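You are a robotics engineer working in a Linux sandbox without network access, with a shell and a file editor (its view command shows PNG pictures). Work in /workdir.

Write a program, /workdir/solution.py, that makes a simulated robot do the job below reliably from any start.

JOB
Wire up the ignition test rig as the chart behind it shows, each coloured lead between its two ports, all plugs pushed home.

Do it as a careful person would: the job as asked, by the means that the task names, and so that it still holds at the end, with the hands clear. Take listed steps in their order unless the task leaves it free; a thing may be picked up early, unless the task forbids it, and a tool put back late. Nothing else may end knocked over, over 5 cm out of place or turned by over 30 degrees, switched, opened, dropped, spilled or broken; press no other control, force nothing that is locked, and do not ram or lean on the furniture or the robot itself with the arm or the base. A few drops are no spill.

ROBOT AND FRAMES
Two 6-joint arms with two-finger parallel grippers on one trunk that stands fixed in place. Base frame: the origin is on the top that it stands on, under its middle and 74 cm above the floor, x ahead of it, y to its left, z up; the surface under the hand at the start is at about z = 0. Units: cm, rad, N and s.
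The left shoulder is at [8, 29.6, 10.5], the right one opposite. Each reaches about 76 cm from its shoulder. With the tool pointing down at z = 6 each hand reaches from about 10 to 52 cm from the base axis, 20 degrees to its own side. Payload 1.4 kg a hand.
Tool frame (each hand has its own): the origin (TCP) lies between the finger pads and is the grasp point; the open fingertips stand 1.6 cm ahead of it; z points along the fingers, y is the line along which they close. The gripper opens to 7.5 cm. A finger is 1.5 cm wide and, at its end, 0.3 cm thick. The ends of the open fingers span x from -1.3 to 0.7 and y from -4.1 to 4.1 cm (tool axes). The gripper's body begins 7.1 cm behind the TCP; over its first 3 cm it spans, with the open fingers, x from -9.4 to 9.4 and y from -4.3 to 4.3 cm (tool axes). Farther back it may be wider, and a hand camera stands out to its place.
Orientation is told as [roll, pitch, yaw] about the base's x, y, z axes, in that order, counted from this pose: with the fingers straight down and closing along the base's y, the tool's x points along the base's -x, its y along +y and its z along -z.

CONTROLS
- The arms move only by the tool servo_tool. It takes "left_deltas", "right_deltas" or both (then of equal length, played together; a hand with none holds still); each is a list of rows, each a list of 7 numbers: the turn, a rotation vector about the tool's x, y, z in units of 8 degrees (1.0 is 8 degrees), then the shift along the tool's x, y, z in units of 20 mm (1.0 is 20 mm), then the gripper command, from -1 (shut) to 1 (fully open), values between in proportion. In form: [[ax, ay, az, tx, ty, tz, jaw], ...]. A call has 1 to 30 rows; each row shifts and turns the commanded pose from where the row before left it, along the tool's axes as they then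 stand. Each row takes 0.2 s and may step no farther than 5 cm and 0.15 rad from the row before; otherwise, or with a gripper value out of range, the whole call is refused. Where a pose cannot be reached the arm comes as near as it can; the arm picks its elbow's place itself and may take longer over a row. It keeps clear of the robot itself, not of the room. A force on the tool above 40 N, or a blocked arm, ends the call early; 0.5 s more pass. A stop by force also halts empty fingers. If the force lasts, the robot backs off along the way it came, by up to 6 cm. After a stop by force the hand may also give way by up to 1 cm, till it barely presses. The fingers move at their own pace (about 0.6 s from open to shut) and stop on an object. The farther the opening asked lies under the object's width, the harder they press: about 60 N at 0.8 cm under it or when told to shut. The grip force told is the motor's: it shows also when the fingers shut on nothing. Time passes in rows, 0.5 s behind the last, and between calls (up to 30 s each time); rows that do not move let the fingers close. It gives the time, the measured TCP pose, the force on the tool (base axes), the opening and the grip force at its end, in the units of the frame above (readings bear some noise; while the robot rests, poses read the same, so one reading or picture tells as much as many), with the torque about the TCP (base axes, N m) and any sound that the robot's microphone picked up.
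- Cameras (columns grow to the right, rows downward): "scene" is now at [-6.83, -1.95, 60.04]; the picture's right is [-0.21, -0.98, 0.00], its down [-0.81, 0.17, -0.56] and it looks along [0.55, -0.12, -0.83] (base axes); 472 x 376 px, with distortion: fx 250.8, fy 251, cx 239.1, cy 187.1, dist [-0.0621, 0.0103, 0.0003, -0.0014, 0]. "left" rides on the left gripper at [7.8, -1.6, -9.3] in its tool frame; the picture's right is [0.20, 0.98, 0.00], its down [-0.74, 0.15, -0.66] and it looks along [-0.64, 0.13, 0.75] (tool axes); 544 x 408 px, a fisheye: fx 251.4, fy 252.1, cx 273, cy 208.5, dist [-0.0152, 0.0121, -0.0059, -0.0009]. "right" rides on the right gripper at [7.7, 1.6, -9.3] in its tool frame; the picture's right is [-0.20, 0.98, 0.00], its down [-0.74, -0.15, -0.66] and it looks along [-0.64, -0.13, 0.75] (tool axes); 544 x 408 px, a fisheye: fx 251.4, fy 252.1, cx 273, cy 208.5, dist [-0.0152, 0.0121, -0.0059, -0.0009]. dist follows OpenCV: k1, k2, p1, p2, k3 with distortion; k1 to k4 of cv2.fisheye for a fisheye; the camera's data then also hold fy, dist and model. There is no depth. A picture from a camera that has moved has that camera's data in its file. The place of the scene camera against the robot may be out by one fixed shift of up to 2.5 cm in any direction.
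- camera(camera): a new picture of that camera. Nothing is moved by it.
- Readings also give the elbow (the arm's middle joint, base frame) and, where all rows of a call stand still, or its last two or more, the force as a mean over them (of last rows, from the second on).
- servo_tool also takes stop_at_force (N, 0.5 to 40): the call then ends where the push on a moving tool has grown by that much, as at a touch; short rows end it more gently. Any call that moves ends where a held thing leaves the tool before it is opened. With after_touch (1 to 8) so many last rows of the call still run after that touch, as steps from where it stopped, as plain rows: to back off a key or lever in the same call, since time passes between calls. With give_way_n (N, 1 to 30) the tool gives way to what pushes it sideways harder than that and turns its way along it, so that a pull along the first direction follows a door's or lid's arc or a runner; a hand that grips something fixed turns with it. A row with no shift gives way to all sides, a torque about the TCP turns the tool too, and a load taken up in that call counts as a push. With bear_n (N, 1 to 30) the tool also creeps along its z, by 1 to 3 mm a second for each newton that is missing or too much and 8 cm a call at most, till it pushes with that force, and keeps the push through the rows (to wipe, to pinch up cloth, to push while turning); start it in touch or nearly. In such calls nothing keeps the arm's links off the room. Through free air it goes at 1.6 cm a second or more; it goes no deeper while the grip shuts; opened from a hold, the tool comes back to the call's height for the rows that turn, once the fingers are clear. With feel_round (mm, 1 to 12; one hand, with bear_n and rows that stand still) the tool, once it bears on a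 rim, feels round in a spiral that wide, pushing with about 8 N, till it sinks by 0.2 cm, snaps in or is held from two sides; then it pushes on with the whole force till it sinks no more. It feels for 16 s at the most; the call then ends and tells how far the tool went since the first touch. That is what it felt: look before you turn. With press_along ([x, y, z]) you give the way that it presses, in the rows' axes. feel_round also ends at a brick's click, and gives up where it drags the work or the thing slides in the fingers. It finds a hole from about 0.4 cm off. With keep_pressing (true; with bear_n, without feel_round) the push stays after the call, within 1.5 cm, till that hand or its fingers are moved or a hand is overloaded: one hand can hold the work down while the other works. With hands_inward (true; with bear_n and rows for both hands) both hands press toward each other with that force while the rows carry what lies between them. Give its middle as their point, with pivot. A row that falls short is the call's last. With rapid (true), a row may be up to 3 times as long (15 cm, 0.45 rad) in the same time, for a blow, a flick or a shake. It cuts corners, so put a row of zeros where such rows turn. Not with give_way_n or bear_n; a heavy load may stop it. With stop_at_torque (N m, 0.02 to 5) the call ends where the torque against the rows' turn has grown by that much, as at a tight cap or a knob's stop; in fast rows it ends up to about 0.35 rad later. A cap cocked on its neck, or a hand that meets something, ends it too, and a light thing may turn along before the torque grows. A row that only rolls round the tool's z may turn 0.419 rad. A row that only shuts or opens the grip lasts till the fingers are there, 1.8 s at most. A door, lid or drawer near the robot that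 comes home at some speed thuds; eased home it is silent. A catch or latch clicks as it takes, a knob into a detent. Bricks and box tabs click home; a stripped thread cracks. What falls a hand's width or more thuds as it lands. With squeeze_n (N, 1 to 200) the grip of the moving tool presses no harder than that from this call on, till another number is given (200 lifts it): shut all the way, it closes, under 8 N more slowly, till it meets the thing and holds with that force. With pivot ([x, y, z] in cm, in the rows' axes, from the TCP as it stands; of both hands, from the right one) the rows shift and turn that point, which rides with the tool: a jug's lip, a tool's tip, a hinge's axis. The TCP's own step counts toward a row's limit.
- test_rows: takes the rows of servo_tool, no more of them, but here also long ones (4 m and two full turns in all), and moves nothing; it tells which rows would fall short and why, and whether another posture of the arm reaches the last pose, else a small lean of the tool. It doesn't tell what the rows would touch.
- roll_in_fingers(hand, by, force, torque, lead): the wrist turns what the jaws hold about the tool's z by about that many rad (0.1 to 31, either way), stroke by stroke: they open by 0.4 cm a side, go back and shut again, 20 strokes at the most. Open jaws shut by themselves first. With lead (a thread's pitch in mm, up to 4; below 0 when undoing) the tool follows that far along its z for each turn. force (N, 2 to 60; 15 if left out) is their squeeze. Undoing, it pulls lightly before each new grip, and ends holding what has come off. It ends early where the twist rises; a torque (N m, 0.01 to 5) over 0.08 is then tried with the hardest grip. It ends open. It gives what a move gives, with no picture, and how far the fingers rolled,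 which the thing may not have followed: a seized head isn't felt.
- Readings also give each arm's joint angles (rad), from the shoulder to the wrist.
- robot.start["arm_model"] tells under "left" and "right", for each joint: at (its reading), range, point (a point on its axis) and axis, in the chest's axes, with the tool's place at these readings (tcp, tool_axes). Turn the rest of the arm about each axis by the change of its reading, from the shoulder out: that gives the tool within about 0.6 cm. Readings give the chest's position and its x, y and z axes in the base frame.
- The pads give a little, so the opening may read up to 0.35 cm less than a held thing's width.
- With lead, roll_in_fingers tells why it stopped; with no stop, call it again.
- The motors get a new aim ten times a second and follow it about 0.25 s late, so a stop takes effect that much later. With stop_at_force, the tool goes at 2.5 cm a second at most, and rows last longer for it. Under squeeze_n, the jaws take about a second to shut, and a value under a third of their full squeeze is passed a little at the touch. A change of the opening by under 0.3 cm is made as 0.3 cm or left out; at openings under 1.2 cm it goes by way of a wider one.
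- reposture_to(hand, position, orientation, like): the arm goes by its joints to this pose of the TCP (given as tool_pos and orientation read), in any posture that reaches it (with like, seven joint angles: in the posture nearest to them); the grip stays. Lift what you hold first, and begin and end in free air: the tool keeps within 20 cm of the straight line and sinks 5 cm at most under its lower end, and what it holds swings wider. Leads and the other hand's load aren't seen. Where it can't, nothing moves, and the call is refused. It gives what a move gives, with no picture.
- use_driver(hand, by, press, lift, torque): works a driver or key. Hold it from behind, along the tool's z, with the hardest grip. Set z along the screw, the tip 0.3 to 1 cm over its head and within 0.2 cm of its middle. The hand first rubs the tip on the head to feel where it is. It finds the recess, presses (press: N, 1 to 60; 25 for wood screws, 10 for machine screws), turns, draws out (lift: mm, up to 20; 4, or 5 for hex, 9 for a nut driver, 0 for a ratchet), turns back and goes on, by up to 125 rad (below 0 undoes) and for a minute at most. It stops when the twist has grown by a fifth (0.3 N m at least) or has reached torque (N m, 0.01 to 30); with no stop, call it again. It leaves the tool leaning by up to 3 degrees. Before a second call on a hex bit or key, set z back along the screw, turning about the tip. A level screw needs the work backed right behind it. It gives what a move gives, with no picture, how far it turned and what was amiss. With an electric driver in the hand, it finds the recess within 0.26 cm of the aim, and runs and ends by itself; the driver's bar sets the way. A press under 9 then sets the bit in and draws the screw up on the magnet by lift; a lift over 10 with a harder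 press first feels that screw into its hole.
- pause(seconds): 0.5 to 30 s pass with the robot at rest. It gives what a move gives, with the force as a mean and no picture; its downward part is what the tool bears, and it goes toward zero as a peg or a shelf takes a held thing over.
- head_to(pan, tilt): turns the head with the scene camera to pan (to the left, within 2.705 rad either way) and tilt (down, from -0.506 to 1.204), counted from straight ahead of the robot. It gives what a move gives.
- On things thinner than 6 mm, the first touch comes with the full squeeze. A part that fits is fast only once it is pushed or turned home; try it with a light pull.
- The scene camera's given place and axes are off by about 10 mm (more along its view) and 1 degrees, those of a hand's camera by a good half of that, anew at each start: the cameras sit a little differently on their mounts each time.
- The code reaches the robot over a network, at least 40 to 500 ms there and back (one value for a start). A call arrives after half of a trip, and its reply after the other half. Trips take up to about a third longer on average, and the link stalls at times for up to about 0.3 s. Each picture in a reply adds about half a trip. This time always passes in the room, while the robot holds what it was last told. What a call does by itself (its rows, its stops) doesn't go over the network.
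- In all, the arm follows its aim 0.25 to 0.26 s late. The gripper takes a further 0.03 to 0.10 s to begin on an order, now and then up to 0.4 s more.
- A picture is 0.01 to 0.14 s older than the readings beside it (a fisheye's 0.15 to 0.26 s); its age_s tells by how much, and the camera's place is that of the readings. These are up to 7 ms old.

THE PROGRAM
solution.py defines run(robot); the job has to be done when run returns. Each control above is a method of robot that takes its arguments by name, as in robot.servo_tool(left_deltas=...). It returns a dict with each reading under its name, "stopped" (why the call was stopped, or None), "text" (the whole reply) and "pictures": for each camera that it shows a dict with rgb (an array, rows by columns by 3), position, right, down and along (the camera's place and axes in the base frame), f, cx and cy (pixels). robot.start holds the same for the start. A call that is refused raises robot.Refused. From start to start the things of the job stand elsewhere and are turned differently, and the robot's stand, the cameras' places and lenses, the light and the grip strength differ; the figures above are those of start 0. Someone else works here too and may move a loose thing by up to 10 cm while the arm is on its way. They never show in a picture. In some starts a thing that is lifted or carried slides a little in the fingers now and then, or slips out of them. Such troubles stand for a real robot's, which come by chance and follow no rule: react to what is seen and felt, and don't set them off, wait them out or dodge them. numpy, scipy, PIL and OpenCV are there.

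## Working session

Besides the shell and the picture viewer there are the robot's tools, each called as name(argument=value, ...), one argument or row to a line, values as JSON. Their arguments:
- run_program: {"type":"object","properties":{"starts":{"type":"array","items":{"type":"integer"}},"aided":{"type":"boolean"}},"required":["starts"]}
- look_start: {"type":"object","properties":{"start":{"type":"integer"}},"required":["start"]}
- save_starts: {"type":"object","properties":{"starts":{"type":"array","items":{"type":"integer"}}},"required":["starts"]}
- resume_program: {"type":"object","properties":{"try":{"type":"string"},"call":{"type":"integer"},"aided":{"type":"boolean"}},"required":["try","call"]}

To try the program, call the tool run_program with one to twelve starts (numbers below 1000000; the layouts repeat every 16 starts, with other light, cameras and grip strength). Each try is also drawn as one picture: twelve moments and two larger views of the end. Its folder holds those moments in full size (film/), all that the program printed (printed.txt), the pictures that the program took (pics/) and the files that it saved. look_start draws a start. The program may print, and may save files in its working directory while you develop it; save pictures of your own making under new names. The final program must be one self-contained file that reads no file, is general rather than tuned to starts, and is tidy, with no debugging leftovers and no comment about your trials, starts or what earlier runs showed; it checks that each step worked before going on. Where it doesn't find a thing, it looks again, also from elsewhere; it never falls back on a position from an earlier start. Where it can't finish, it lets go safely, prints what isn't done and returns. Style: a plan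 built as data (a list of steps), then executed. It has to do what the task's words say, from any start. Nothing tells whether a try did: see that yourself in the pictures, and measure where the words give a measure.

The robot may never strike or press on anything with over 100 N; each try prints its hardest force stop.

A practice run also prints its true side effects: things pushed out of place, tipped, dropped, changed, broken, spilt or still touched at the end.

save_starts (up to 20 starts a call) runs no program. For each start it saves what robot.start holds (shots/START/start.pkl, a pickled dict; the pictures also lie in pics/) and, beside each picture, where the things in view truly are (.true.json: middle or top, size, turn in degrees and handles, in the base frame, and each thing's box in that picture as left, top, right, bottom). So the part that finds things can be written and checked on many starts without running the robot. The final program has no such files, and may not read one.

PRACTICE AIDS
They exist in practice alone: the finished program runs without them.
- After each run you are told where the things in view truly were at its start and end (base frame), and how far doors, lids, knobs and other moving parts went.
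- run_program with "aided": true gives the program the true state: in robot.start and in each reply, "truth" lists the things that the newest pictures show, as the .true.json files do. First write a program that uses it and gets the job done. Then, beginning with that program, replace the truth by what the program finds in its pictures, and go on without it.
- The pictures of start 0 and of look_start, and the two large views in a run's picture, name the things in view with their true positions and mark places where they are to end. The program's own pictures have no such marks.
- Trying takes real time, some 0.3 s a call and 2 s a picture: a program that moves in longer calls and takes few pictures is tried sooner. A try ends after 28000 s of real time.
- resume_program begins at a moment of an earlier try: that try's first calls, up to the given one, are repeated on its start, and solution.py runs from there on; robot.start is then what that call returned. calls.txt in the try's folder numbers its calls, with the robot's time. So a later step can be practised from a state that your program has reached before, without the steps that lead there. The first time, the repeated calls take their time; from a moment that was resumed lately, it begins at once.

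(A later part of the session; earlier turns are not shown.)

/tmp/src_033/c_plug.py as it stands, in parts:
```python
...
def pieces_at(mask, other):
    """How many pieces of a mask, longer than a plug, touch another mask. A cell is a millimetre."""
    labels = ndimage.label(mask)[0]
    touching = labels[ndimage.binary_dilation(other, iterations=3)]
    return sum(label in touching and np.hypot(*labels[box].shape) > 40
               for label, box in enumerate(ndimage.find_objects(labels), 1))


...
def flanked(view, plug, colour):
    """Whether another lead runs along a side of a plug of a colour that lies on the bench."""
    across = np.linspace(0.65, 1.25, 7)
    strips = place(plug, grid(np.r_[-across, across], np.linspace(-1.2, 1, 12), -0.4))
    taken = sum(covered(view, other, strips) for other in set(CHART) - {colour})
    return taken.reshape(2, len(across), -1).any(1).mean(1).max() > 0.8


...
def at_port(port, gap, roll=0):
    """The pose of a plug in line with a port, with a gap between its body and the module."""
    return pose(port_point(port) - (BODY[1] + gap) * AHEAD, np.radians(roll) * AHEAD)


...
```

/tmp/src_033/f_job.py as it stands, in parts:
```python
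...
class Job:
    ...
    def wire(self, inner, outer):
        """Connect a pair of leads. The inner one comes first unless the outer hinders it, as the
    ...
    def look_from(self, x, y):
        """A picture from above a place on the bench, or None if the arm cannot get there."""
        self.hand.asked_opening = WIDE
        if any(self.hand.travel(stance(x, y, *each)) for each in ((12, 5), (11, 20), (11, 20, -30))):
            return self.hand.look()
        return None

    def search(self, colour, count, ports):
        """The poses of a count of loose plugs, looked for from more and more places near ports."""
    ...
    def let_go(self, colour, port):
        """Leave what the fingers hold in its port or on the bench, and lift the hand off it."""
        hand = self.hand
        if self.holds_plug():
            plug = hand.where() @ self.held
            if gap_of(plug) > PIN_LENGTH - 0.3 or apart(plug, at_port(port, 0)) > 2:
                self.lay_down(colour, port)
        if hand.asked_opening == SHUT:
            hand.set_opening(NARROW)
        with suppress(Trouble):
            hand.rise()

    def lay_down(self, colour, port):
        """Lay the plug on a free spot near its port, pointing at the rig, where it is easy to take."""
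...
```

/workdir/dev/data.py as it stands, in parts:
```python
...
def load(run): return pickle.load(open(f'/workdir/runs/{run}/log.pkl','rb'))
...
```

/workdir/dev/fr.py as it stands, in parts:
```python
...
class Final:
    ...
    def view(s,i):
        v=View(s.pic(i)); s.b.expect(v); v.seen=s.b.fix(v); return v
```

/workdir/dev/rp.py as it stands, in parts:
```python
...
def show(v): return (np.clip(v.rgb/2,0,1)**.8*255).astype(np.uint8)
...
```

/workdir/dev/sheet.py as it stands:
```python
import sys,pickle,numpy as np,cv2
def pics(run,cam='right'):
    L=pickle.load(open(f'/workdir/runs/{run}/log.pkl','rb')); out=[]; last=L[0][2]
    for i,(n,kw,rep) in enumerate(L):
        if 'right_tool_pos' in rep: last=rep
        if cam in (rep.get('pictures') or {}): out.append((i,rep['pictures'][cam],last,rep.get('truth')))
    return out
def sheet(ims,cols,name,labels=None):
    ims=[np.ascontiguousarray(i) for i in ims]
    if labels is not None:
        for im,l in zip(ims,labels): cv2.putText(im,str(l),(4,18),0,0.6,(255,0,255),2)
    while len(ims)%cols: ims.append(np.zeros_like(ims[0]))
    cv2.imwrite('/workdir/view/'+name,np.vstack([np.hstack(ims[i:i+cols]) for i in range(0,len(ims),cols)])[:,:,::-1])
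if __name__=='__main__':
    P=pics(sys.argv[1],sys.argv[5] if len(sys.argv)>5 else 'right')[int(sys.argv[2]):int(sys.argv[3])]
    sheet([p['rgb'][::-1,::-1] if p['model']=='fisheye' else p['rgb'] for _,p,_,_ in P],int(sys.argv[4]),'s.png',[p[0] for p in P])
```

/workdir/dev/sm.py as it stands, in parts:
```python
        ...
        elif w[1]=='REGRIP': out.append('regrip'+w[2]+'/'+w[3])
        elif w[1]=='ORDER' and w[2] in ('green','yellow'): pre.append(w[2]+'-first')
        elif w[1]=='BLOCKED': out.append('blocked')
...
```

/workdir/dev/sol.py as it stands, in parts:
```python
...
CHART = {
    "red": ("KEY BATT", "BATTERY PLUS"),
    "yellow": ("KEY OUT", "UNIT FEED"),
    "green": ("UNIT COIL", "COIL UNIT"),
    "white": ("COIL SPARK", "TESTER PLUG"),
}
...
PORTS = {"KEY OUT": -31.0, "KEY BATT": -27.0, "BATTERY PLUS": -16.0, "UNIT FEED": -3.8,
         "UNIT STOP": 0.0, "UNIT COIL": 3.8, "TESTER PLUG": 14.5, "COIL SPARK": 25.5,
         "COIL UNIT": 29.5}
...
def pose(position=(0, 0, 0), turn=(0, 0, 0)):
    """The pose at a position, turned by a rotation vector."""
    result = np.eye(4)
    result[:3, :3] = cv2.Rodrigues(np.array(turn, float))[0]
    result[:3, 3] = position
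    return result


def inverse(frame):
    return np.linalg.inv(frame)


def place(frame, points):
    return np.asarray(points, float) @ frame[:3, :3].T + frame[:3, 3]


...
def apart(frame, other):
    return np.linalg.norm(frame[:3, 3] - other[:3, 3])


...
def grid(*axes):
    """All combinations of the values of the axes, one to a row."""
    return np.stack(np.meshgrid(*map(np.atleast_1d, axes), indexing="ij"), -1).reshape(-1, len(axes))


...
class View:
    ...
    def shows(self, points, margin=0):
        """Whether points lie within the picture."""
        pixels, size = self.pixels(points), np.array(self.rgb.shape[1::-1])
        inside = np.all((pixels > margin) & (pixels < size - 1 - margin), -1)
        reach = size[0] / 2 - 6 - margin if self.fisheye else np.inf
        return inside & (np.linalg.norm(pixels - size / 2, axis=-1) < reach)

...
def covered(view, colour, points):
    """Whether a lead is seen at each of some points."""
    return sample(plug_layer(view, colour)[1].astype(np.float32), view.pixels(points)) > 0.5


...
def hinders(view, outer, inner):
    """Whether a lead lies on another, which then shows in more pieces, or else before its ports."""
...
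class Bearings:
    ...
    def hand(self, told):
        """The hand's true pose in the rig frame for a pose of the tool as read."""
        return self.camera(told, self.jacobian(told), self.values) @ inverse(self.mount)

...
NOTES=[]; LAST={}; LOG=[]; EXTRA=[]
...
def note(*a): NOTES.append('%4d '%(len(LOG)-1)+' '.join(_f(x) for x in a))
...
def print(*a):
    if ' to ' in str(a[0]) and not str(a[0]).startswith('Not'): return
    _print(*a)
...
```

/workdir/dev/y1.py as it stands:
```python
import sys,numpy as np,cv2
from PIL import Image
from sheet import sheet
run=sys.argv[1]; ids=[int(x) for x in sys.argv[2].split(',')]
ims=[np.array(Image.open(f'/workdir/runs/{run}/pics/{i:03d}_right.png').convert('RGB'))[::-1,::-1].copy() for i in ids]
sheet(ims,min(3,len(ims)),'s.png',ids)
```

View /workdir/view/s.png

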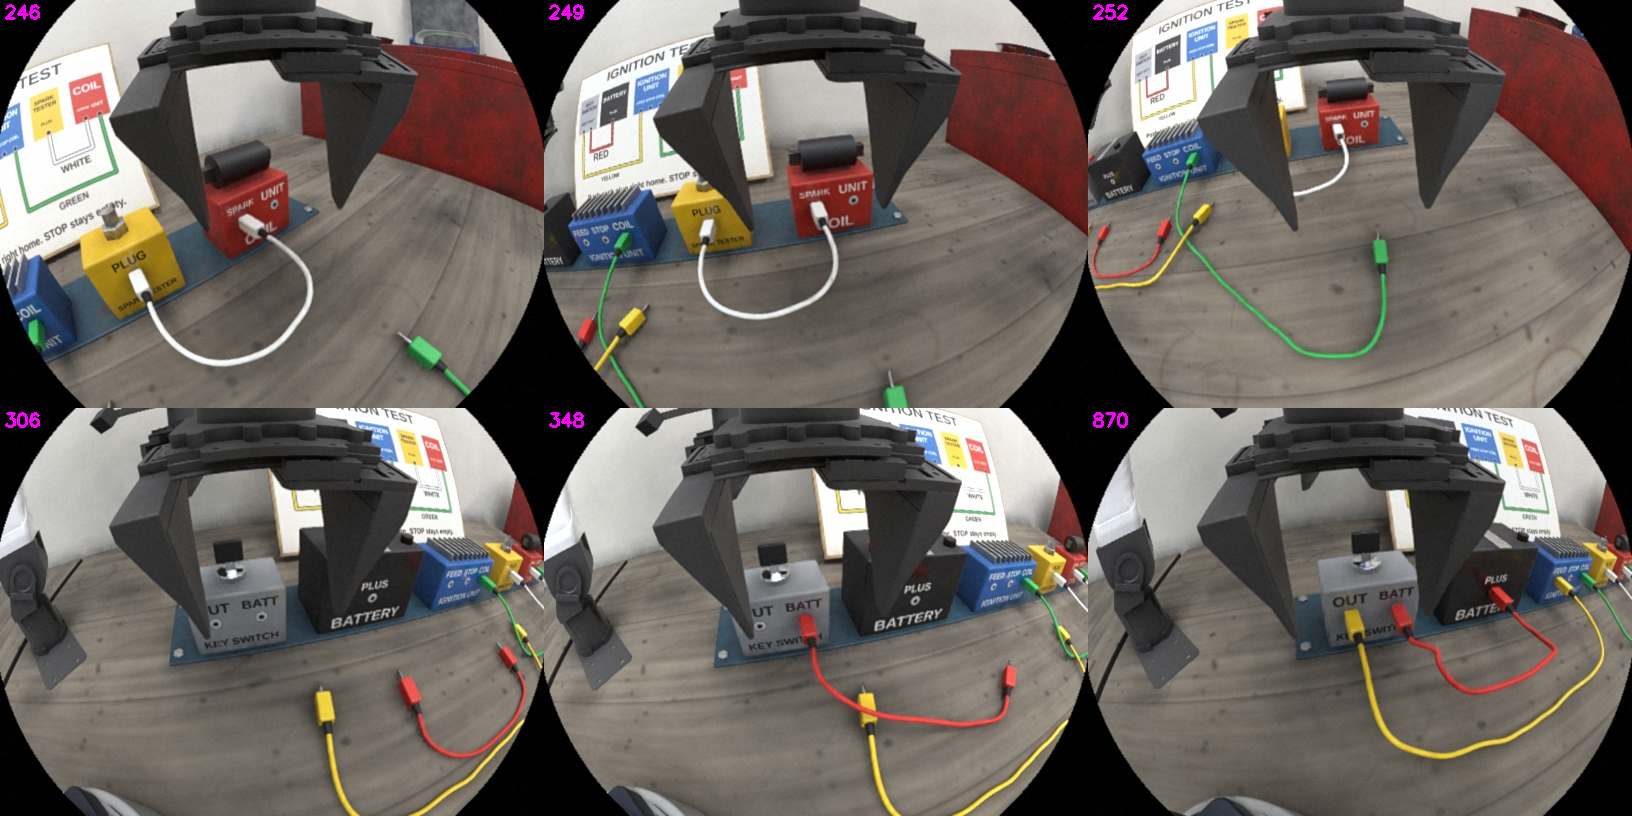

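```bash
cd /workdir/dev; cat > y25.py <<'E'
from fr import *
import sol
F=Final('033_start2004')
def masks(v,outer,inner):
    left, right = sorted(PORTS[port] for port in CHART[inner])
    x, y = np.arange(left - 20, right + 25, 0.1), np.arange(-30, -3, 0.1)
    points = grid(x, y, 0.4).reshape(len(x), len(y), 3)
    a,w=(covered(v, colour, points) for colour in (outer, inner))
    im=np.zeros(a.shape+(3,),np.uint8); im[v.shows(points)]=50; im[a]=(255,255,0); im[w]=(255,0,0)
    return im.transpose(1,0,2)[::-1].copy()
ims=[]
for i in (303,): 
    v=F.view(i); print(i,v.pose[:3,3],len(v.seen),hinders(v,'yellow','red'),sol.NOTES[-1])
    ims+=[show(v)[::-1,::-1].copy(),cv2.resize(masks(v,'yellow','red'),(544,408))]
sheet(ims,2,'s.png',[303,303])
E
python y25.py; grep -h -a "hinders" ../runs/*/notes.txt | head -0; for d in ../runs/02[5-9]* ../runs/03[0-2]*; do [ -f $d/notes.txt ] && n=${d##*start} && echo "$((n%16)) $(basename $d) $(grep -a hinders $d/notes.txt | awk '{printf "%s %s %s | ", $3,$5,$6}')"; done | sort -n
```

```text
303 [-19.08 -30.22  21.21] 5 False   -1    hinders yellow red 0 3
0 025_start16 green 0 0 | yellow 0 0 | 
0 028_start48 green 0 0 | yellow 0 0 | 
1 025_start17 green 0 0 | yellow 1 0 | 
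1 028_start49 green -1 0 | yellow 1 0 | 
2 032_start50 green -1 0 | yellow 0 0 | 
3 032_start51 green 0 0 | yellow 0 0 | 
4 025_start20 green 0 0 | yellow 0 352 | 
4 028_start52 green 0 0 | yellow 0 0 | 
4 032_start68 green -1 0 | yellow 0 0 | 
5 025_start21 green -2 0 | yellow 1 956 | 
5 027_start1013 green -2 0 | yellow 1 933 | 
5 027_start37 green -2 0 | yellow 1 955 | 
5 027_start53 green -2 0 | yellow 1 950 | 
5 027_start69 green -2 0 | yellow 1 977 | 
5 028_start101 green -2 0 | yellow 1 1023 | 
5 028_start117 green -2 0 | yellow 1 688 | 
5 028_start133 green -2 0 | yellow 1 950 | 
5 028_start85 green -2 0 | yellow 1 993 | 
5 029_start85 
5 030_start85 
5 031_start85 
5 032_start149 green -2 0 | yellow 1 954 | 
5 032_start165 green -1 0 | yellow 1 982 | 
5 032_start181 green -2 0 | yellow 1 984 | 
6 025_start22 green 0 0 | yellow 0 0 | 
6 032_start54 green 0 0 | yellow 0 0 | 
7 032_start55 green -1 0 | yellow 1 0 | 
7 032_start71 green 0 0 | yellow 1 0 | 
8 025_start24 green 0 0 | yellow 0 0 | 
8 027_start40 green 0 0 | yellow 0 0 | 
8 028_start56 green 0 0 | yellow 0 0 | 
9 032_start57 green -2 916 | yellow 0 0 | 
10 025_start26 green 0 0 | yellow -1 0 | 
10 027_start42 green 0 0 | yellow -1 0 | 
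10 028_start58 green 0 0 | yellow -1 0 | 
11 027_start43 green 0 0 | yellow 0 0 | 
11 032_start59 green 0 0 | yellow 0 0 | 
12 025_start28 green 0 0 | yellow -1 0 | 
12 027_start44 green 0 0 | yellow 0 0 | 
12 032_start60 green 0 0 | yellow 0 0 | 
13 025_start29 green -1 0 | yellow 0 0 | 
13 028_start61 green -1 0 | yellow 0 0 | 
14 025_start30 green 0 0 | yellow -1 0 | 
14 025_start46 green 0 0 | yellow -1 0 | 
14 028_start62 green 0 0 | yellow -1 0 | 
15 025_start31 green 0 0 | yellow 0 0 | 
15 028_start63 green 0 0 | yellow 0 0 | 
```

View /workdir/view/s.png

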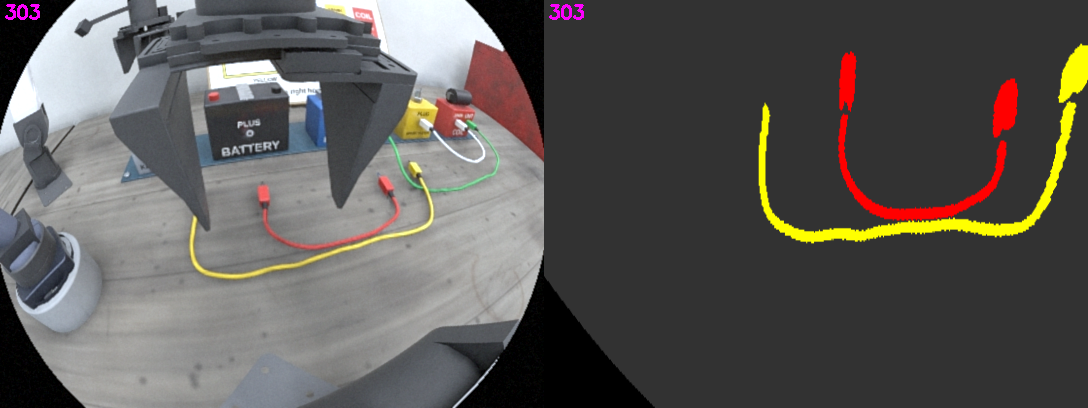

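```bash
cd /workdir/dev; cat > y26.py <<'E'
import glob,re,numpy as np,collections
rows=[]
for d in sorted(glob.glob('/workdir/runs/02[5-9]*')+glob.glob('/workdir/runs/03[0-2]*')):
    try: N=open(d+'/notes.txt').read().split('\n')
    except Exception: continue
    g=collections.defaultdict(list)
    for l in N:
        w=l.split()
        if len(w)>4 and w[1]=='INSPECT':
            k=w[3]+' '+w[4]
            if w[-1]=='None': g[k]=[]
            else: g[k].append((int(w[0]),float(w[-1])))
    for k,v in g.items():
        v=v[-3:]
        if len(v)==3: rows.append((d.split('/')[-1],k,[x[1] for x in v],[x[0] for x in v]))
D=np.array([r[2] for r in rows]); print(len(D),D.mean(0),D.std(0)); 
for j in (1,2):
    e=D[:,j]-D[:,0]; print(j,e.std(),np.quantile(e,[0,.01,.05,.5,.95,.99,1]))
for r in rows:
    if max(r[2][1:])-r[2][0]>0.07 or max(r[2])>0.1: print(*r)
for k in sorted({r[1] for r in rows}):
    D=np.array([r[2] for r in rows if r[1]==k]); print(k,D.mean(0).round(2),D.std(0).round(2),(D[:,2]-D[:,0]).std().round(3))
E
python y26.py
```

```text
349 [-0.03647564 -0.03618911 -0.03406877] [0.04693363 0.04792041 0.04716679]
1 0.0334703112983637 [-0.14   -0.1    -0.056   0.      0.05    0.0752  0.11  ]
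2 0.03243588445339849 [-0.17   -0.0852 -0.05    0.01    0.05    0.07    0.09  ]
027_start44 COIL SPARK [-0.06, 0.03, -0.03] [78, 425, 449]
027_start53 COIL UNIT [-0.11, -0.02, -0.04] [169, 738, 762]
028_start101 COIL UNIT [-0.1, -0.04, -0.02] [193, 689, 713]
028_start48 KEY OUT [-0.08, -0.0, -0.09] [410, 431, 455]
028_start52 BATTERY PLUS [0.1, 0.11, 0.11] [341, 546, 570]
032_start149 COIL UNIT [-0.14, -0.1, -0.05] [186, 555, 579]
032_start149 UNIT FEED [-0.11, -0.05, -0.02] [372, 567, 591]
032_start57 COIL SPARK [-0.05, 0.06, -0.02] [79, 681, 756]
BATTERY PLUS [0.01 0.   0.  ] [0.04 0.04 0.04] 0.017
COIL SPARK [-0.03 -0.01 -0.02] [0.03 0.02 0.02] 0.028
COIL UNIT [-0.1  -0.09 -0.08] [0.03 0.03 0.03] 0.028
KEY BATT [-0.02 -0.05 -0.05] [0.03 0.03 0.03] 0.027
KEY OUT [-0.06 -0.08 -0.08] [0.06 0.06 0.07] 0.051
TESTER PLUG [0. 0. 0.] [0.02 0.02 0.02] 0.016
UNIT COIL [-0.02 -0.02 -0.01] [0.02 0.02 0.02] 0.021
UNIT FEED [-0.06 -0.05 -0.05] [0.02 0.02 0.02] 0.025
```

```bash
cd /workdir/dev; python sm.py '015_start9' '017_start9' '019_start9' '020_start9' '021_start9' '022_start9' '022_start25' '032_start57'; cat ../runs/026_start1017/printed.txt; ls ../runs/033_start2009/pics | grep right.png | cut -c1-3 | tr '\n' ' '
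```

```text
015_start9 clean: 14/0.02 11/-0.05 20/-0.07 17/-0.02 20/-0.03 17/-0.05
   g:UNIT @171 pick(22 -4 38 grip 40 -10 0) !174:the plug is gone @209 pick(22 -4 39 grip 40 -10 0) !212:the plug is gone @247 pick(22 -4 38 grip 40 -10 0) !250:the plug is gone @285 pick(22 -4 38 grip 40 -10 0) !288:the plug is gone 
   y:OUT @414 pick(-32 -13 4 grip -5 10 0) !421:the plug has to be taken anew lay(-23.50,-10.00) @445 pick(-24 -10 -9) !454:the plug has to be taken anew lay(-31.00,-10.00) @475 pick(-31 -10 -4 grip 40 10 0) !484:the plug has to be taken anew lay(-31.00,-10.00) @505 pick(-30 -9 -4 grip 40 10 0) !513:the plug has to be taken anew lay(-31.00,-10.00) 
017_start9 clean: 14/0.01 14/-0.06 20/-0.03 20/-0.03 20/-0.07
   g:UNIT @184 pick(22 -4 42 grip 40 -10 0) p snap14 gap=-0.12 
   r:BATT @235 pick(-28 -11 -5 grip 40 10 0) p snap20 gap=-0.02 
   y:OUT @382 pick(-32 -13 4 grip -5 10 -20) !388:the plug has to be taken anew @411 pick(-4 -8 -37) !419:the port is out of reach lay(-22.00,-7.00) @449 pick(-21 -6 -10) p snap17 gap=-0.07 
019_start9 clean: 14/-0.01 11/-0.06 14/-0.13 20/-0.08
   g:COIL @189 pick(-2 -19 49) p gap=0.41 regrip52/0 snap10 gap=0.02 
   y:OUT @337 pick(-32 -13 14 grip -5 0 -20) !344:the plug has to be taken anew lay(-25.00,-10.00) @370 pick(-24 -10 -6) p snap14 gap=-0.00 
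   r:BATT @427 pick(-28 -11 -2 grip 40 10 0) p snap17 gap=0.05 
   r:PLUS @472 pick(-10 -11 -36) p snap20 gap=0.24 regrip52/0 STOPright hand): the force on the tool passed its limit at 45 N (the readings are from after t !522:the arm was stopped gap=0.19 regrip52/0 STOPright hand): the force on the tool passed its limit at 51 N (the readings are from after t !539:the arm was stopped gap=0.21 regrip52/0 STOPright hand): the force on the tool passed its limit at 44 N (the readings are from after t !556:the arm was stopped gap=0.16
020_start9 clean: 14/-0.05 14/0.01 23/-0.04 20/-0.01 17/-0.03
   g:UNIT @159 pick(22 -4 33) !173:another lead is caught on the plug lay(30.50,-7.00) @206 pick(28 -4 -6) !220:another lead is caught on the plug lay(31.50,-7.00) @253 pick(28 -4 -3 grip 40 10 0) !268:the plug has to be taken anew lay(31.50,-8.50) @301 pick(35 -10 -5) p snap14 gap=-0.11 
   r:BATT @419 pick(-28 -11 -5 grip 40 10 0) p !431:the plug has slid in the fingers lay(-26.00,-7.00) @448 pick(-26 -5 -1) p snap14 gap=-0.00 
   y:OUT @647 pick(-32 -13 15 grip -20 0 -20) !658:something is under the fingers !777:the plug is out of reach @844 pick(-32 -13 15 grip -20 0 -20) !855:something is under the fingers @926 pick(-32 -13 14 grip -20 0 -20) !937:something is under the fingers
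021_start9 clean: 
022_start9 clean: 14/-0.06 14/0.00 14/-0.12 17/-0.05 20/-0.00 23/-0.07
   r:BATT @264 pick(-28 -11 -5) p !277:the plug has slid in the fingers lay(-26.00,-7.00) @295 pick(-25 -6 -2) p snap17 gap=-0.03 
   y:OUT @462 pick(-32 -13 15 grip 40 10 20) p !477:the plug has slid in the fingers lay(-30.00,-8.50) @500 pick(-29 -7 -0) p snap14 gap=-0.07 
022_start25 clean: 11/-0.06 14/-0.00 14/-0.13 17/-0.05 17/-0.08 14/-0.00 20/-0.09
   y:OUT @429 pick(-32 -13 15 grip 40 10 20) p !443:the plug has slid in the fingers lay(-30.00,-8.50) @468 pick(-29 -7 -0) p snap17 gap=-0.05 
032_start57 clean: 11/-0.05 17/0.01 20/-0.02 20/-0.04 14/0.02
   g:UNIT @154 pick(22 -4 33) !168:the plug has to be taken anew lay(30.50,-7.00) @202 pick(28 -3 -12) !214:another lead is caught on the plug lay(29.50,-10.00) @248 pick(32 -11 -3) !261:the port is out of reach lay(26.50,-10.00) @289 pick(27 -9 1) !301:the plug has to be taken anew lay(32.50,-8.50) 
   g:COIL @334 pick(-2 -19 46) p !346:the plug has slid in the fingers lay(3.80,-7.00) @364 pick(3 -6 -1) p snap17 gap=-0.03 
   r:BATT @412 pick(-28 -11 -5) p !424:the plug has slid in the fingers lay(-26.00,-7.00) @442 pick(-26 -6 -1) p snap17 gap=0.02 
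   y:OUT @604 pick(-32 -13 15 grip 40 10 20) p !619:the plug has slid in the fingers lay(-30.00,-8.50) @644 pick(-29 -7 0) p snap14 gap=-0.19 
green to UNIT COIL: the plug has slid in the fingers
yellow to KEY OUT: the plug has slid in the fingers
All leads are connected.
000 003 007 011 014 018 021 025 028 032 036 039 043 048 061 066 068 081 093 096 100 105 117 121 129 140 152 156 159 162 166 169 172 175 179 182 186 200 207 214 223 234 237 254 257 261 264 267 271 282 290 297 303 313 319 322 325 328 332 336 346 351 353 365 377 380 383 386 390 400 403 409 416 427 430 433 437 448 451 455 462 473 476 479 483 487 497 500 502 510 522 526 529 546 558 561 571 581 584 588 597 603 608 618 629 632 635 638 641 644 647 650 653 656 659 662 665 669 672 675 678 
```

View /workdir/runs/033_start2009/film.png

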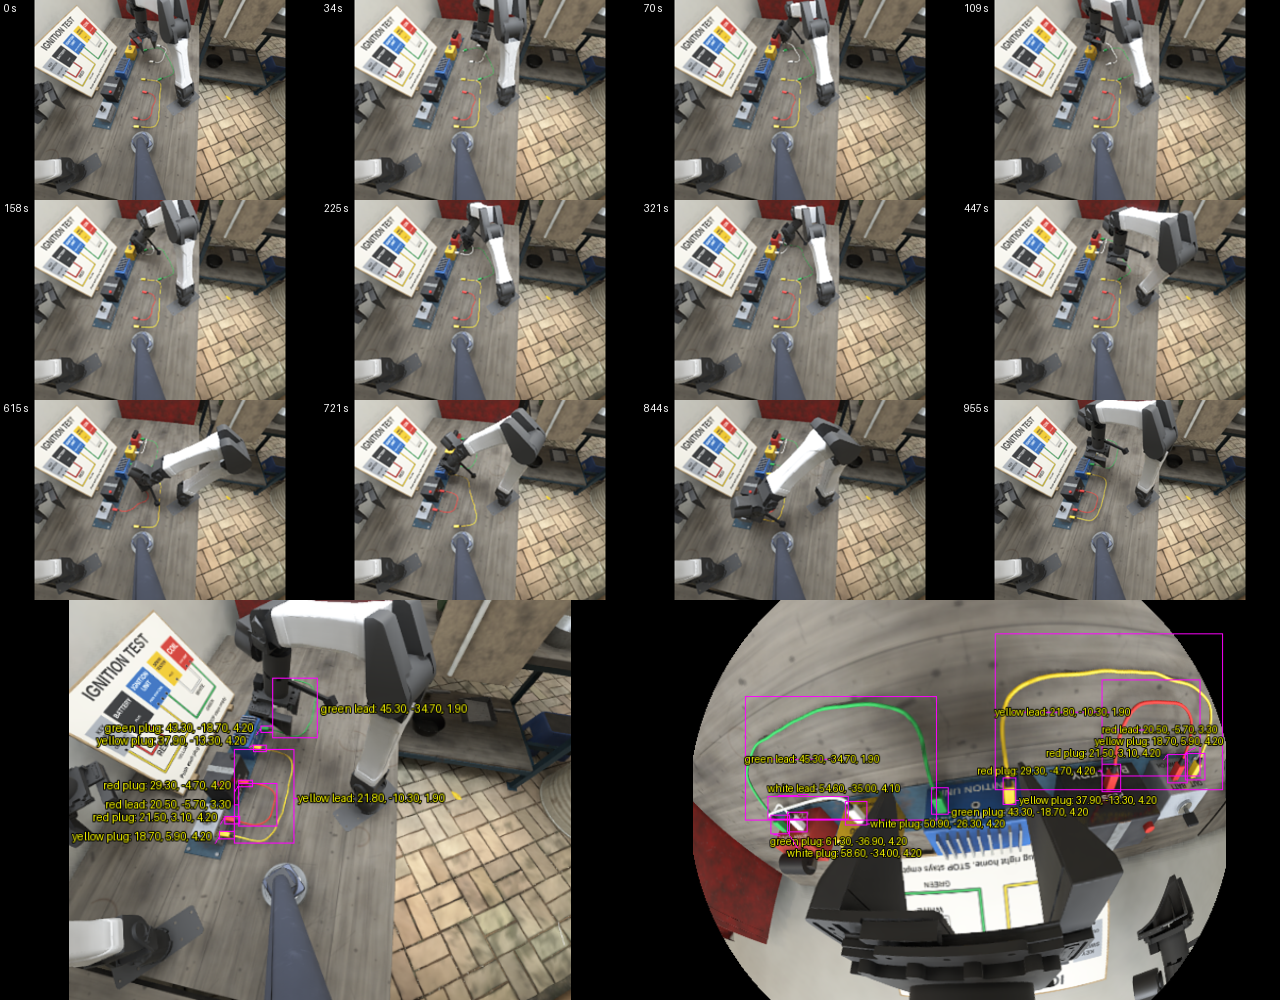

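```bash
cd /workdir/dev; python y1.py 033_start2009 036,156,175,186,200,207,214,257,319
```

```text
(no output)
```

View /workdir/view/s.png

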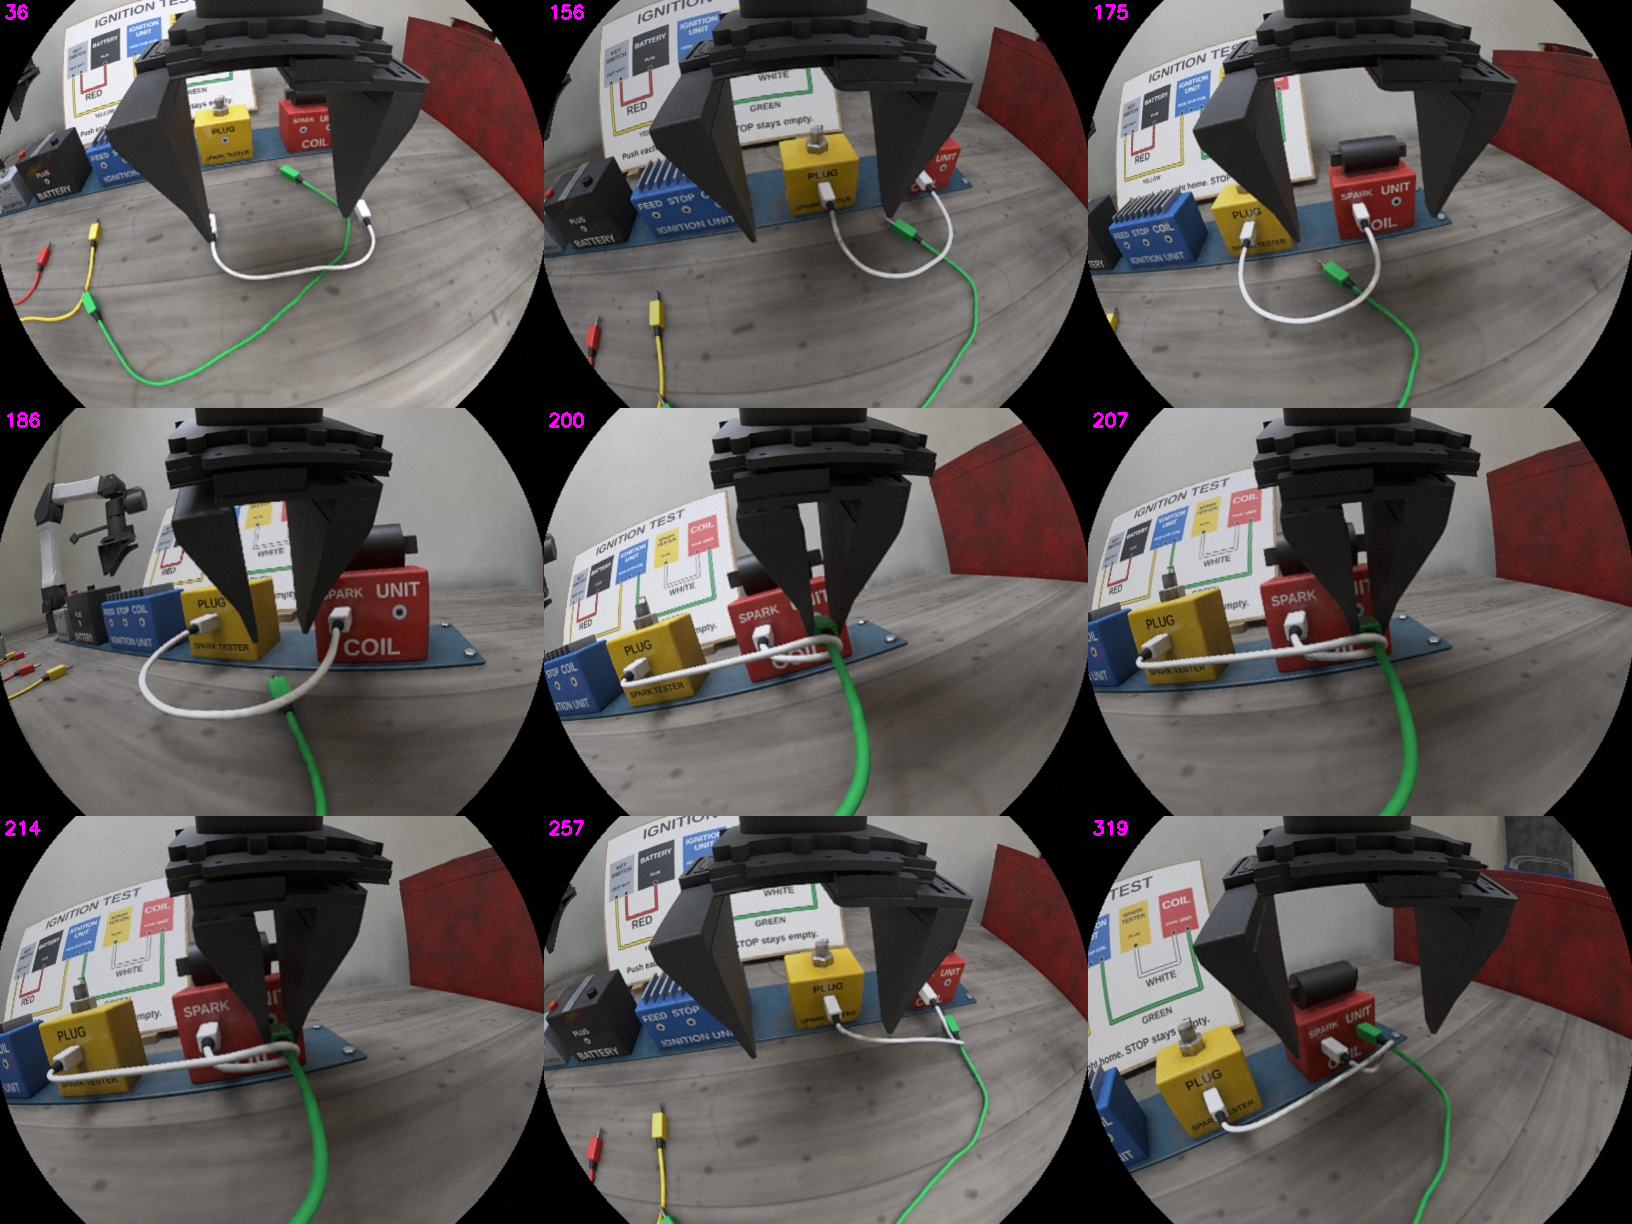

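```bash
cd /workdir/dev; cat > y27.py <<'E'
import glob,pickle
from rp import *
seen=set()
for d in sorted(glob.glob('/workdir/runs/0[23]*'))[::-1]:
    n=int(d.split('start')[1])%16
    if n in seen or d.split('/')[-1][:3] in('029','030','031','021','023','024'): continue
    try: L,X,b=pickle.load(open(d+'/log.pkl','rb'))
    except Exception: continue
    seen.add(n); rig=pose((37.75,-11.75,0) if n==5 else (41.3,-15.3,0),(0,0,-np.pi/4)); P={}
    for _,_,r in L[:40]:
        for t in r.get('truth') or []:
            if t['name'].endswith('plug'):
                p=place(inverse(rig),t['centre'])[:2]
                if all(np.linalg.norm(p-q)>3 for q in P.setdefault(t['name'][0],[])): P[t['name'][0]].append(p)
    print('%2d'%n,' | '.join(c+' '+' '.join('(%.0f,%.0f)'%tuple(p) for p in sorted(P[c],key=lambda p:p[0])) for c in 'wgry'))
E
python y27.py | sort -n; grep -n "connected" ../src/*.py | cut -c1-170; grep -n -B1 -A12 "^def hinders" ../src/c_plug.py; sed -n 96,150p ../src/f_job.py
```

```text
 0 w (14,-8) (29,-5) | g (0,-13) (29,-14) | r (-28,-8) (-14,-10) | y (-35,-6) (-6,-6)
 1 w (13,-9) (29,-11) | g (7,-11) (35,-5) | r (-16,-7) (-2,-14) | y (-36,-5) (-9,-4)
 2 w (7,-4) (23,-5) | g (7,-11) (36,-10) | r (-28,-9) (-13,-6) | y (-33,-12) (-4,-12)
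 3 w (11,-11) (26,-7) | g (2,-7) (31,-7) | r (-24,-5) (-9,-11) | y (-32,-9) (-3,-10)
 4 w (9,-6) (25,-8) | g (-2,-18) (27,-19) | r (-16,-9) (0,-10) | y (-24,-8) (3,-19)
 5 w (10,-6) (26,-9) | g (4,-12) (33,-6) | r (-28,-11) (-12,-13) | y (-18,-5) (6,-20)
 6 w (12,-12) (28,-9) | g (5,-11) (34,-10) | r (-23,-13) (-9,-7) | y (-31,-10) (-2,-5)
 7 w (9,-8) (25,-10) | g (5,-20) (32,-10) | r (-18,-9) (-2,-10) | y (-36,-5) (-7,-5)
 8 w (8,-12) (23,-7) | g (4,-9) (32,-6) | r (-15,-21) (-0,-14) | y (-36,-6) (-7,-6)
 9 w (12,-11) (28,-13) | g (-2,-19) (22,-5) | r (-28,-11) (-13,-12) | y (-33,-13) (-4,-9)
10 w (7,-9) (23,-7) | g (3,-7) (32,-5) | r (-17,-14) (-1,-19) | y (-31,-5) (-2,-9)
11 w (13,-9) (29,-6) | g (8,-12) (37,-7) | r (-24,-10) (-8,-6) | y (-32,-8) (-3,-7)
12 w (9,-13) (24,-9) | g (2,-11) (31,-14) | r (-15,-10) (-3,-20) | y (-30,-11) (-1,-6)
13 w (3,-7) (19,-8) | g (8,-6) (37,-8) | r (-19,-14) (-3,-14) | y (-32,-6) (-3,-5)
14 w (16,-5) (32,-4) | g (5,-10) (34,-12) | r (-17,-11) (-4,-20) | y (-32,-9) (-3,-6)
15 w (11,-11) (27,-11) | g (6,-11) (35,-11) | r (-27,-13) (-12,-9) | y (-34,-8) (-5,-8)
../src/f_job.py:52:        self.connected = set()
../src/f_job.py:66:        self.hand = Hand(self.robot, self.bearings, self.connected)
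../src/f_job.py:99:        outer, once connected, hangs over the bench where the inner one's plugs lie."""
../src/f_job.py:101:        if self.connected.isdisjoint(CHART[inner] + CHART[outer]):
../src/f_job.py:114:        if self.connected.isdisjoint(ports):
../src/f_job.py:124:        self.hand.snapped = port in self.connected
../src/f_job.py:125:        self.connected.discard(port)
../src/f_job.py:132:                    self.connected.add(port)
../src/f_job.py:191:        ports = [port] if other in self.connected else [port, other]
../src/f_job.py:464:               if port not in job.connected]
../src/f_job.py:465:    print("Not connected: " + ", ".join(missing) if missing else "All leads are connected.")
201-
202:def hinders(view, outer, inner):
203-    """Whether a lead lies on another, which then shows in more pieces, or else before its ports."""
204-    left, right = sorted(PORTS[port] for port in CHART[inner])
205-    x, y = np.arange(left - 20, right + 25, 0.1), np.arange(-30, -3, 0.1)
206-    points = grid(x, y, 0.4).reshape(len(x), len(y), 3)
207-    around, within = (covered(view, colour, points) for colour in (outer, inner))
208-    cuts = pieces_at(within, around) - pieces_at(around, within)
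209-    before = around[(x > left - 1) & (x < right + 1)][:, y > -10]
210-    note("   hinders", outer, inner, cuts, before.sum())  #D
211-    return cuts > 0 if cuts else before.sum() > 100
212-
213-
214-def flanked(view, plug, colour):

    def wire(self, inner, outer):
        """Connect a pair of leads. The inner one comes first unless the outer hinders it, as the
        outer, once connected, hangs over the bench where the inner one's plugs lie."""
        order = [inner, outer]
        if self.connected.isdisjoint(CHART[inner] + CHART[outer]):
            with suppress(Trouble):
                view = self.look_from(np.mean([PORTS[port] for port in CHART[outer]]), -21)
                if view and hinders(view, outer, inner):
                    order.reverse()
        note("ORDER", *order)  #D
        for colour in order:
            for port in CHART[inner] if colour == inner else self.shorter_way_first(outer):
                self.connect(colour, port)

    def shorter_way_first(self, colour):
        """A lead's ports in the order that drags it about least."""
        ports = sorted(CHART[colour], key=PORTS.get)
        if self.connected.isdisjoint(ports):
            with suppress(Trouble):
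                plugs = sorted(self.search(colour, 2, ports), key=lambda plug: plug[0, 3])
                if apart(plugs[-1], at_port(ports[1], 0)) < apart(plugs[0], at_port(ports[0], 0)):
                    ports.reverse()
        return ports

    def connect(self, colour, port):
        """See to it that a plug of a colour is home in a port: it was heard to snap in and is seen
        close to the module, or it is seen hard against it."""
        self.hand.snapped = port in self.connected
        self.connected.discard(port)
        for tries_left in range(self.TRIES, -1, -1):
            try:
                self.let_go(colour, port)
                gap = self.inspect(colour, port)
                note("INSPECT", colour, port, gap)  #D
                if gap is not None and gap < (0.2 if self.hand.snapped else 0.02):
                    self.connected.add(port)
                    break
                if tries_left and gap is None:
                    self.pick(colour, self.find(colour, port))
                    home = self.enter(colour, port)
                    self.press(home, (11, 14, 17, 20, 23, 26, 29))
                    if not self.hand.snapped and pinches(self.hand.look(), home, NEIGHBOUR[colour]):
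                        self.pull_out("another lead is pinched")
                elif tries_left:
                    self.press(self.take_at_port(port, gap), (8, 14, 19, 23, 26, 29, 32, 32))
                    if not self.hand.snapped:
                        self.pull_out("the plug does not go home")
            except Trouble as trouble:
                note("TROUBLE", trouble)  #D
                print(f"{colour} to {port}: {trouble}")
        self.doubted, self.used_spots = [], []

    def inspect(self, colour, port):
        """The gap between a module and the plug in one of its ports, or None if there is no plug."""
```

```bash
cd /workdir/src; python - <<'E'
import re
def sub(f,a,b):
    s=open(f).read(); assert s.count(a)==1,(f,a,s.count(a)); open(f,'w').write(s.replace(a,b))
s=open('c_plug.py').read()
a=s[s.index('def hinders('):s.index('def flanked(')]
sub('c_plug.py',a,'''def lies_on(view, outer, inner):
    """Whether a lead lies on another, which then shows in more pieces."""
    left, right = sorted(PORTS[port] for port in CHART[inner])
    x, y = np.arange(left - 20, right + 25, 0.1), np.arange(-30, -3, 0.1)
    points = grid(x, y, 0.4).reshape(len(x), len(y), 3)
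    around, within = (covered(view, colour, points) for colour in (outer, inner))
    note("   hinders", outer, inner, pieces_at(within, around) - pieces_at(around, within), 0)  #D
    return pieces_at(within, around) > pieces_at(around, within)


def under_loop(plug, inner):
    """Whether an inner lead, once connected, would hang around a plug on the bench."""
    left, right = sorted(PORTS[port] for port in CHART[inner])
    return left - 1 < plug[0, 3] < right + 1 and plug[1, 3] > -11


''')
s=open('f_job.py').read()
a=s[s.index('    def wire('):s.index('        for tries_left in range')]
sub('f_job.py',a,'''    def wire(self, inner, outer):
        """Connect a pair of leads."""
        order = CHART[inner] + CHART[outer]
        if self.connected.keys().isdisjoint(order):
            with suppress(Trouble):
                order = self.best_order(inner, outer)
        note("ORDER", *[port.split()[1] for port in order])  #D
        for port in order:
            self.connect(inner if port in CHART[inner] else outer, port)

    def best_order(self, inner, outer):
        """The ports of two loose leads in the order that tangles them least. The outer lead comes
        last, as it then hangs over the bench where the inner one's plugs lie. But it comes first
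        if it lies on top, and so does a plug of it that the inner lead would hang around. Of its
        two plugs, the one with the shorter way goes before the other."""
        ports = sorted(CHART[outer], key=PORTS.get)
        view = self.look_from(np.mean([PORTS[port] for port in ports]), -21)
        on_top = view is not None and lies_on(view, outer, inner)
        plugs = sorted(self.search(outer, 2, ports), key=lambda plug: plug[0, 3])
        ranks = dict.fromkeys(CHART[inner], (1, 0))
        for port, plug in zip(ports, (plugs[0], plugs[-1])):
            early = on_top or under_loop(plug, inner)
            ranks[port] = (0 if early else 2, apart(plug, at_port(port, 0)))
        return sorted(ranks, key=ranks.get)

    def connect(self, colour, port):
        """See to it that a plug of a colour is home in a port. It is if it was heard to snap in and
        is seen close to the module, if it has not come out since, or if it is seen hard against it."""
        self.hand.snapped = False
        most_gap = np.clip(self.connected.pop(port, -np.inf) + 0.12, 0.02, 0.2)
''')
sub('f_job.py','''(0.2 if self.hand.snapped else 0.02):
                    self.connected.add(port)''','''(0.2 if self.hand.snapped else most_gap):
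                    self.connected[port] = gap''')
sub('f_job.py','self.connected = set()','self.connected = {}  # the ports with a plug at home, and the gap last seen at each')
sub('f_job.py','''                self.lay_down(colour, port)
''','''                with suppress(Trouble):  # a lead that is caught is not pulled at again
                    self.lay_down(colour, port)
''')
E
cd ../dev; sed -i "s/elif w\[1\]=='ORDER' and w\[2\] in ('green','yellow'): pre.append(w\[2\]+'-first')/elif w[1]=='ORDER' and len(w)>4 and int(w[0])<1e9 and len(pre)<2: pre.append('-'.join(w[2:]))/" sm.py; ./mk.sh dev; cd ..; python -c "import solution"; awk 'length>104 && !/#D$/ {print FILENAME": "FNR": "length}' src/*.py
```

```text
src/e_hand.py: 104: 105
```

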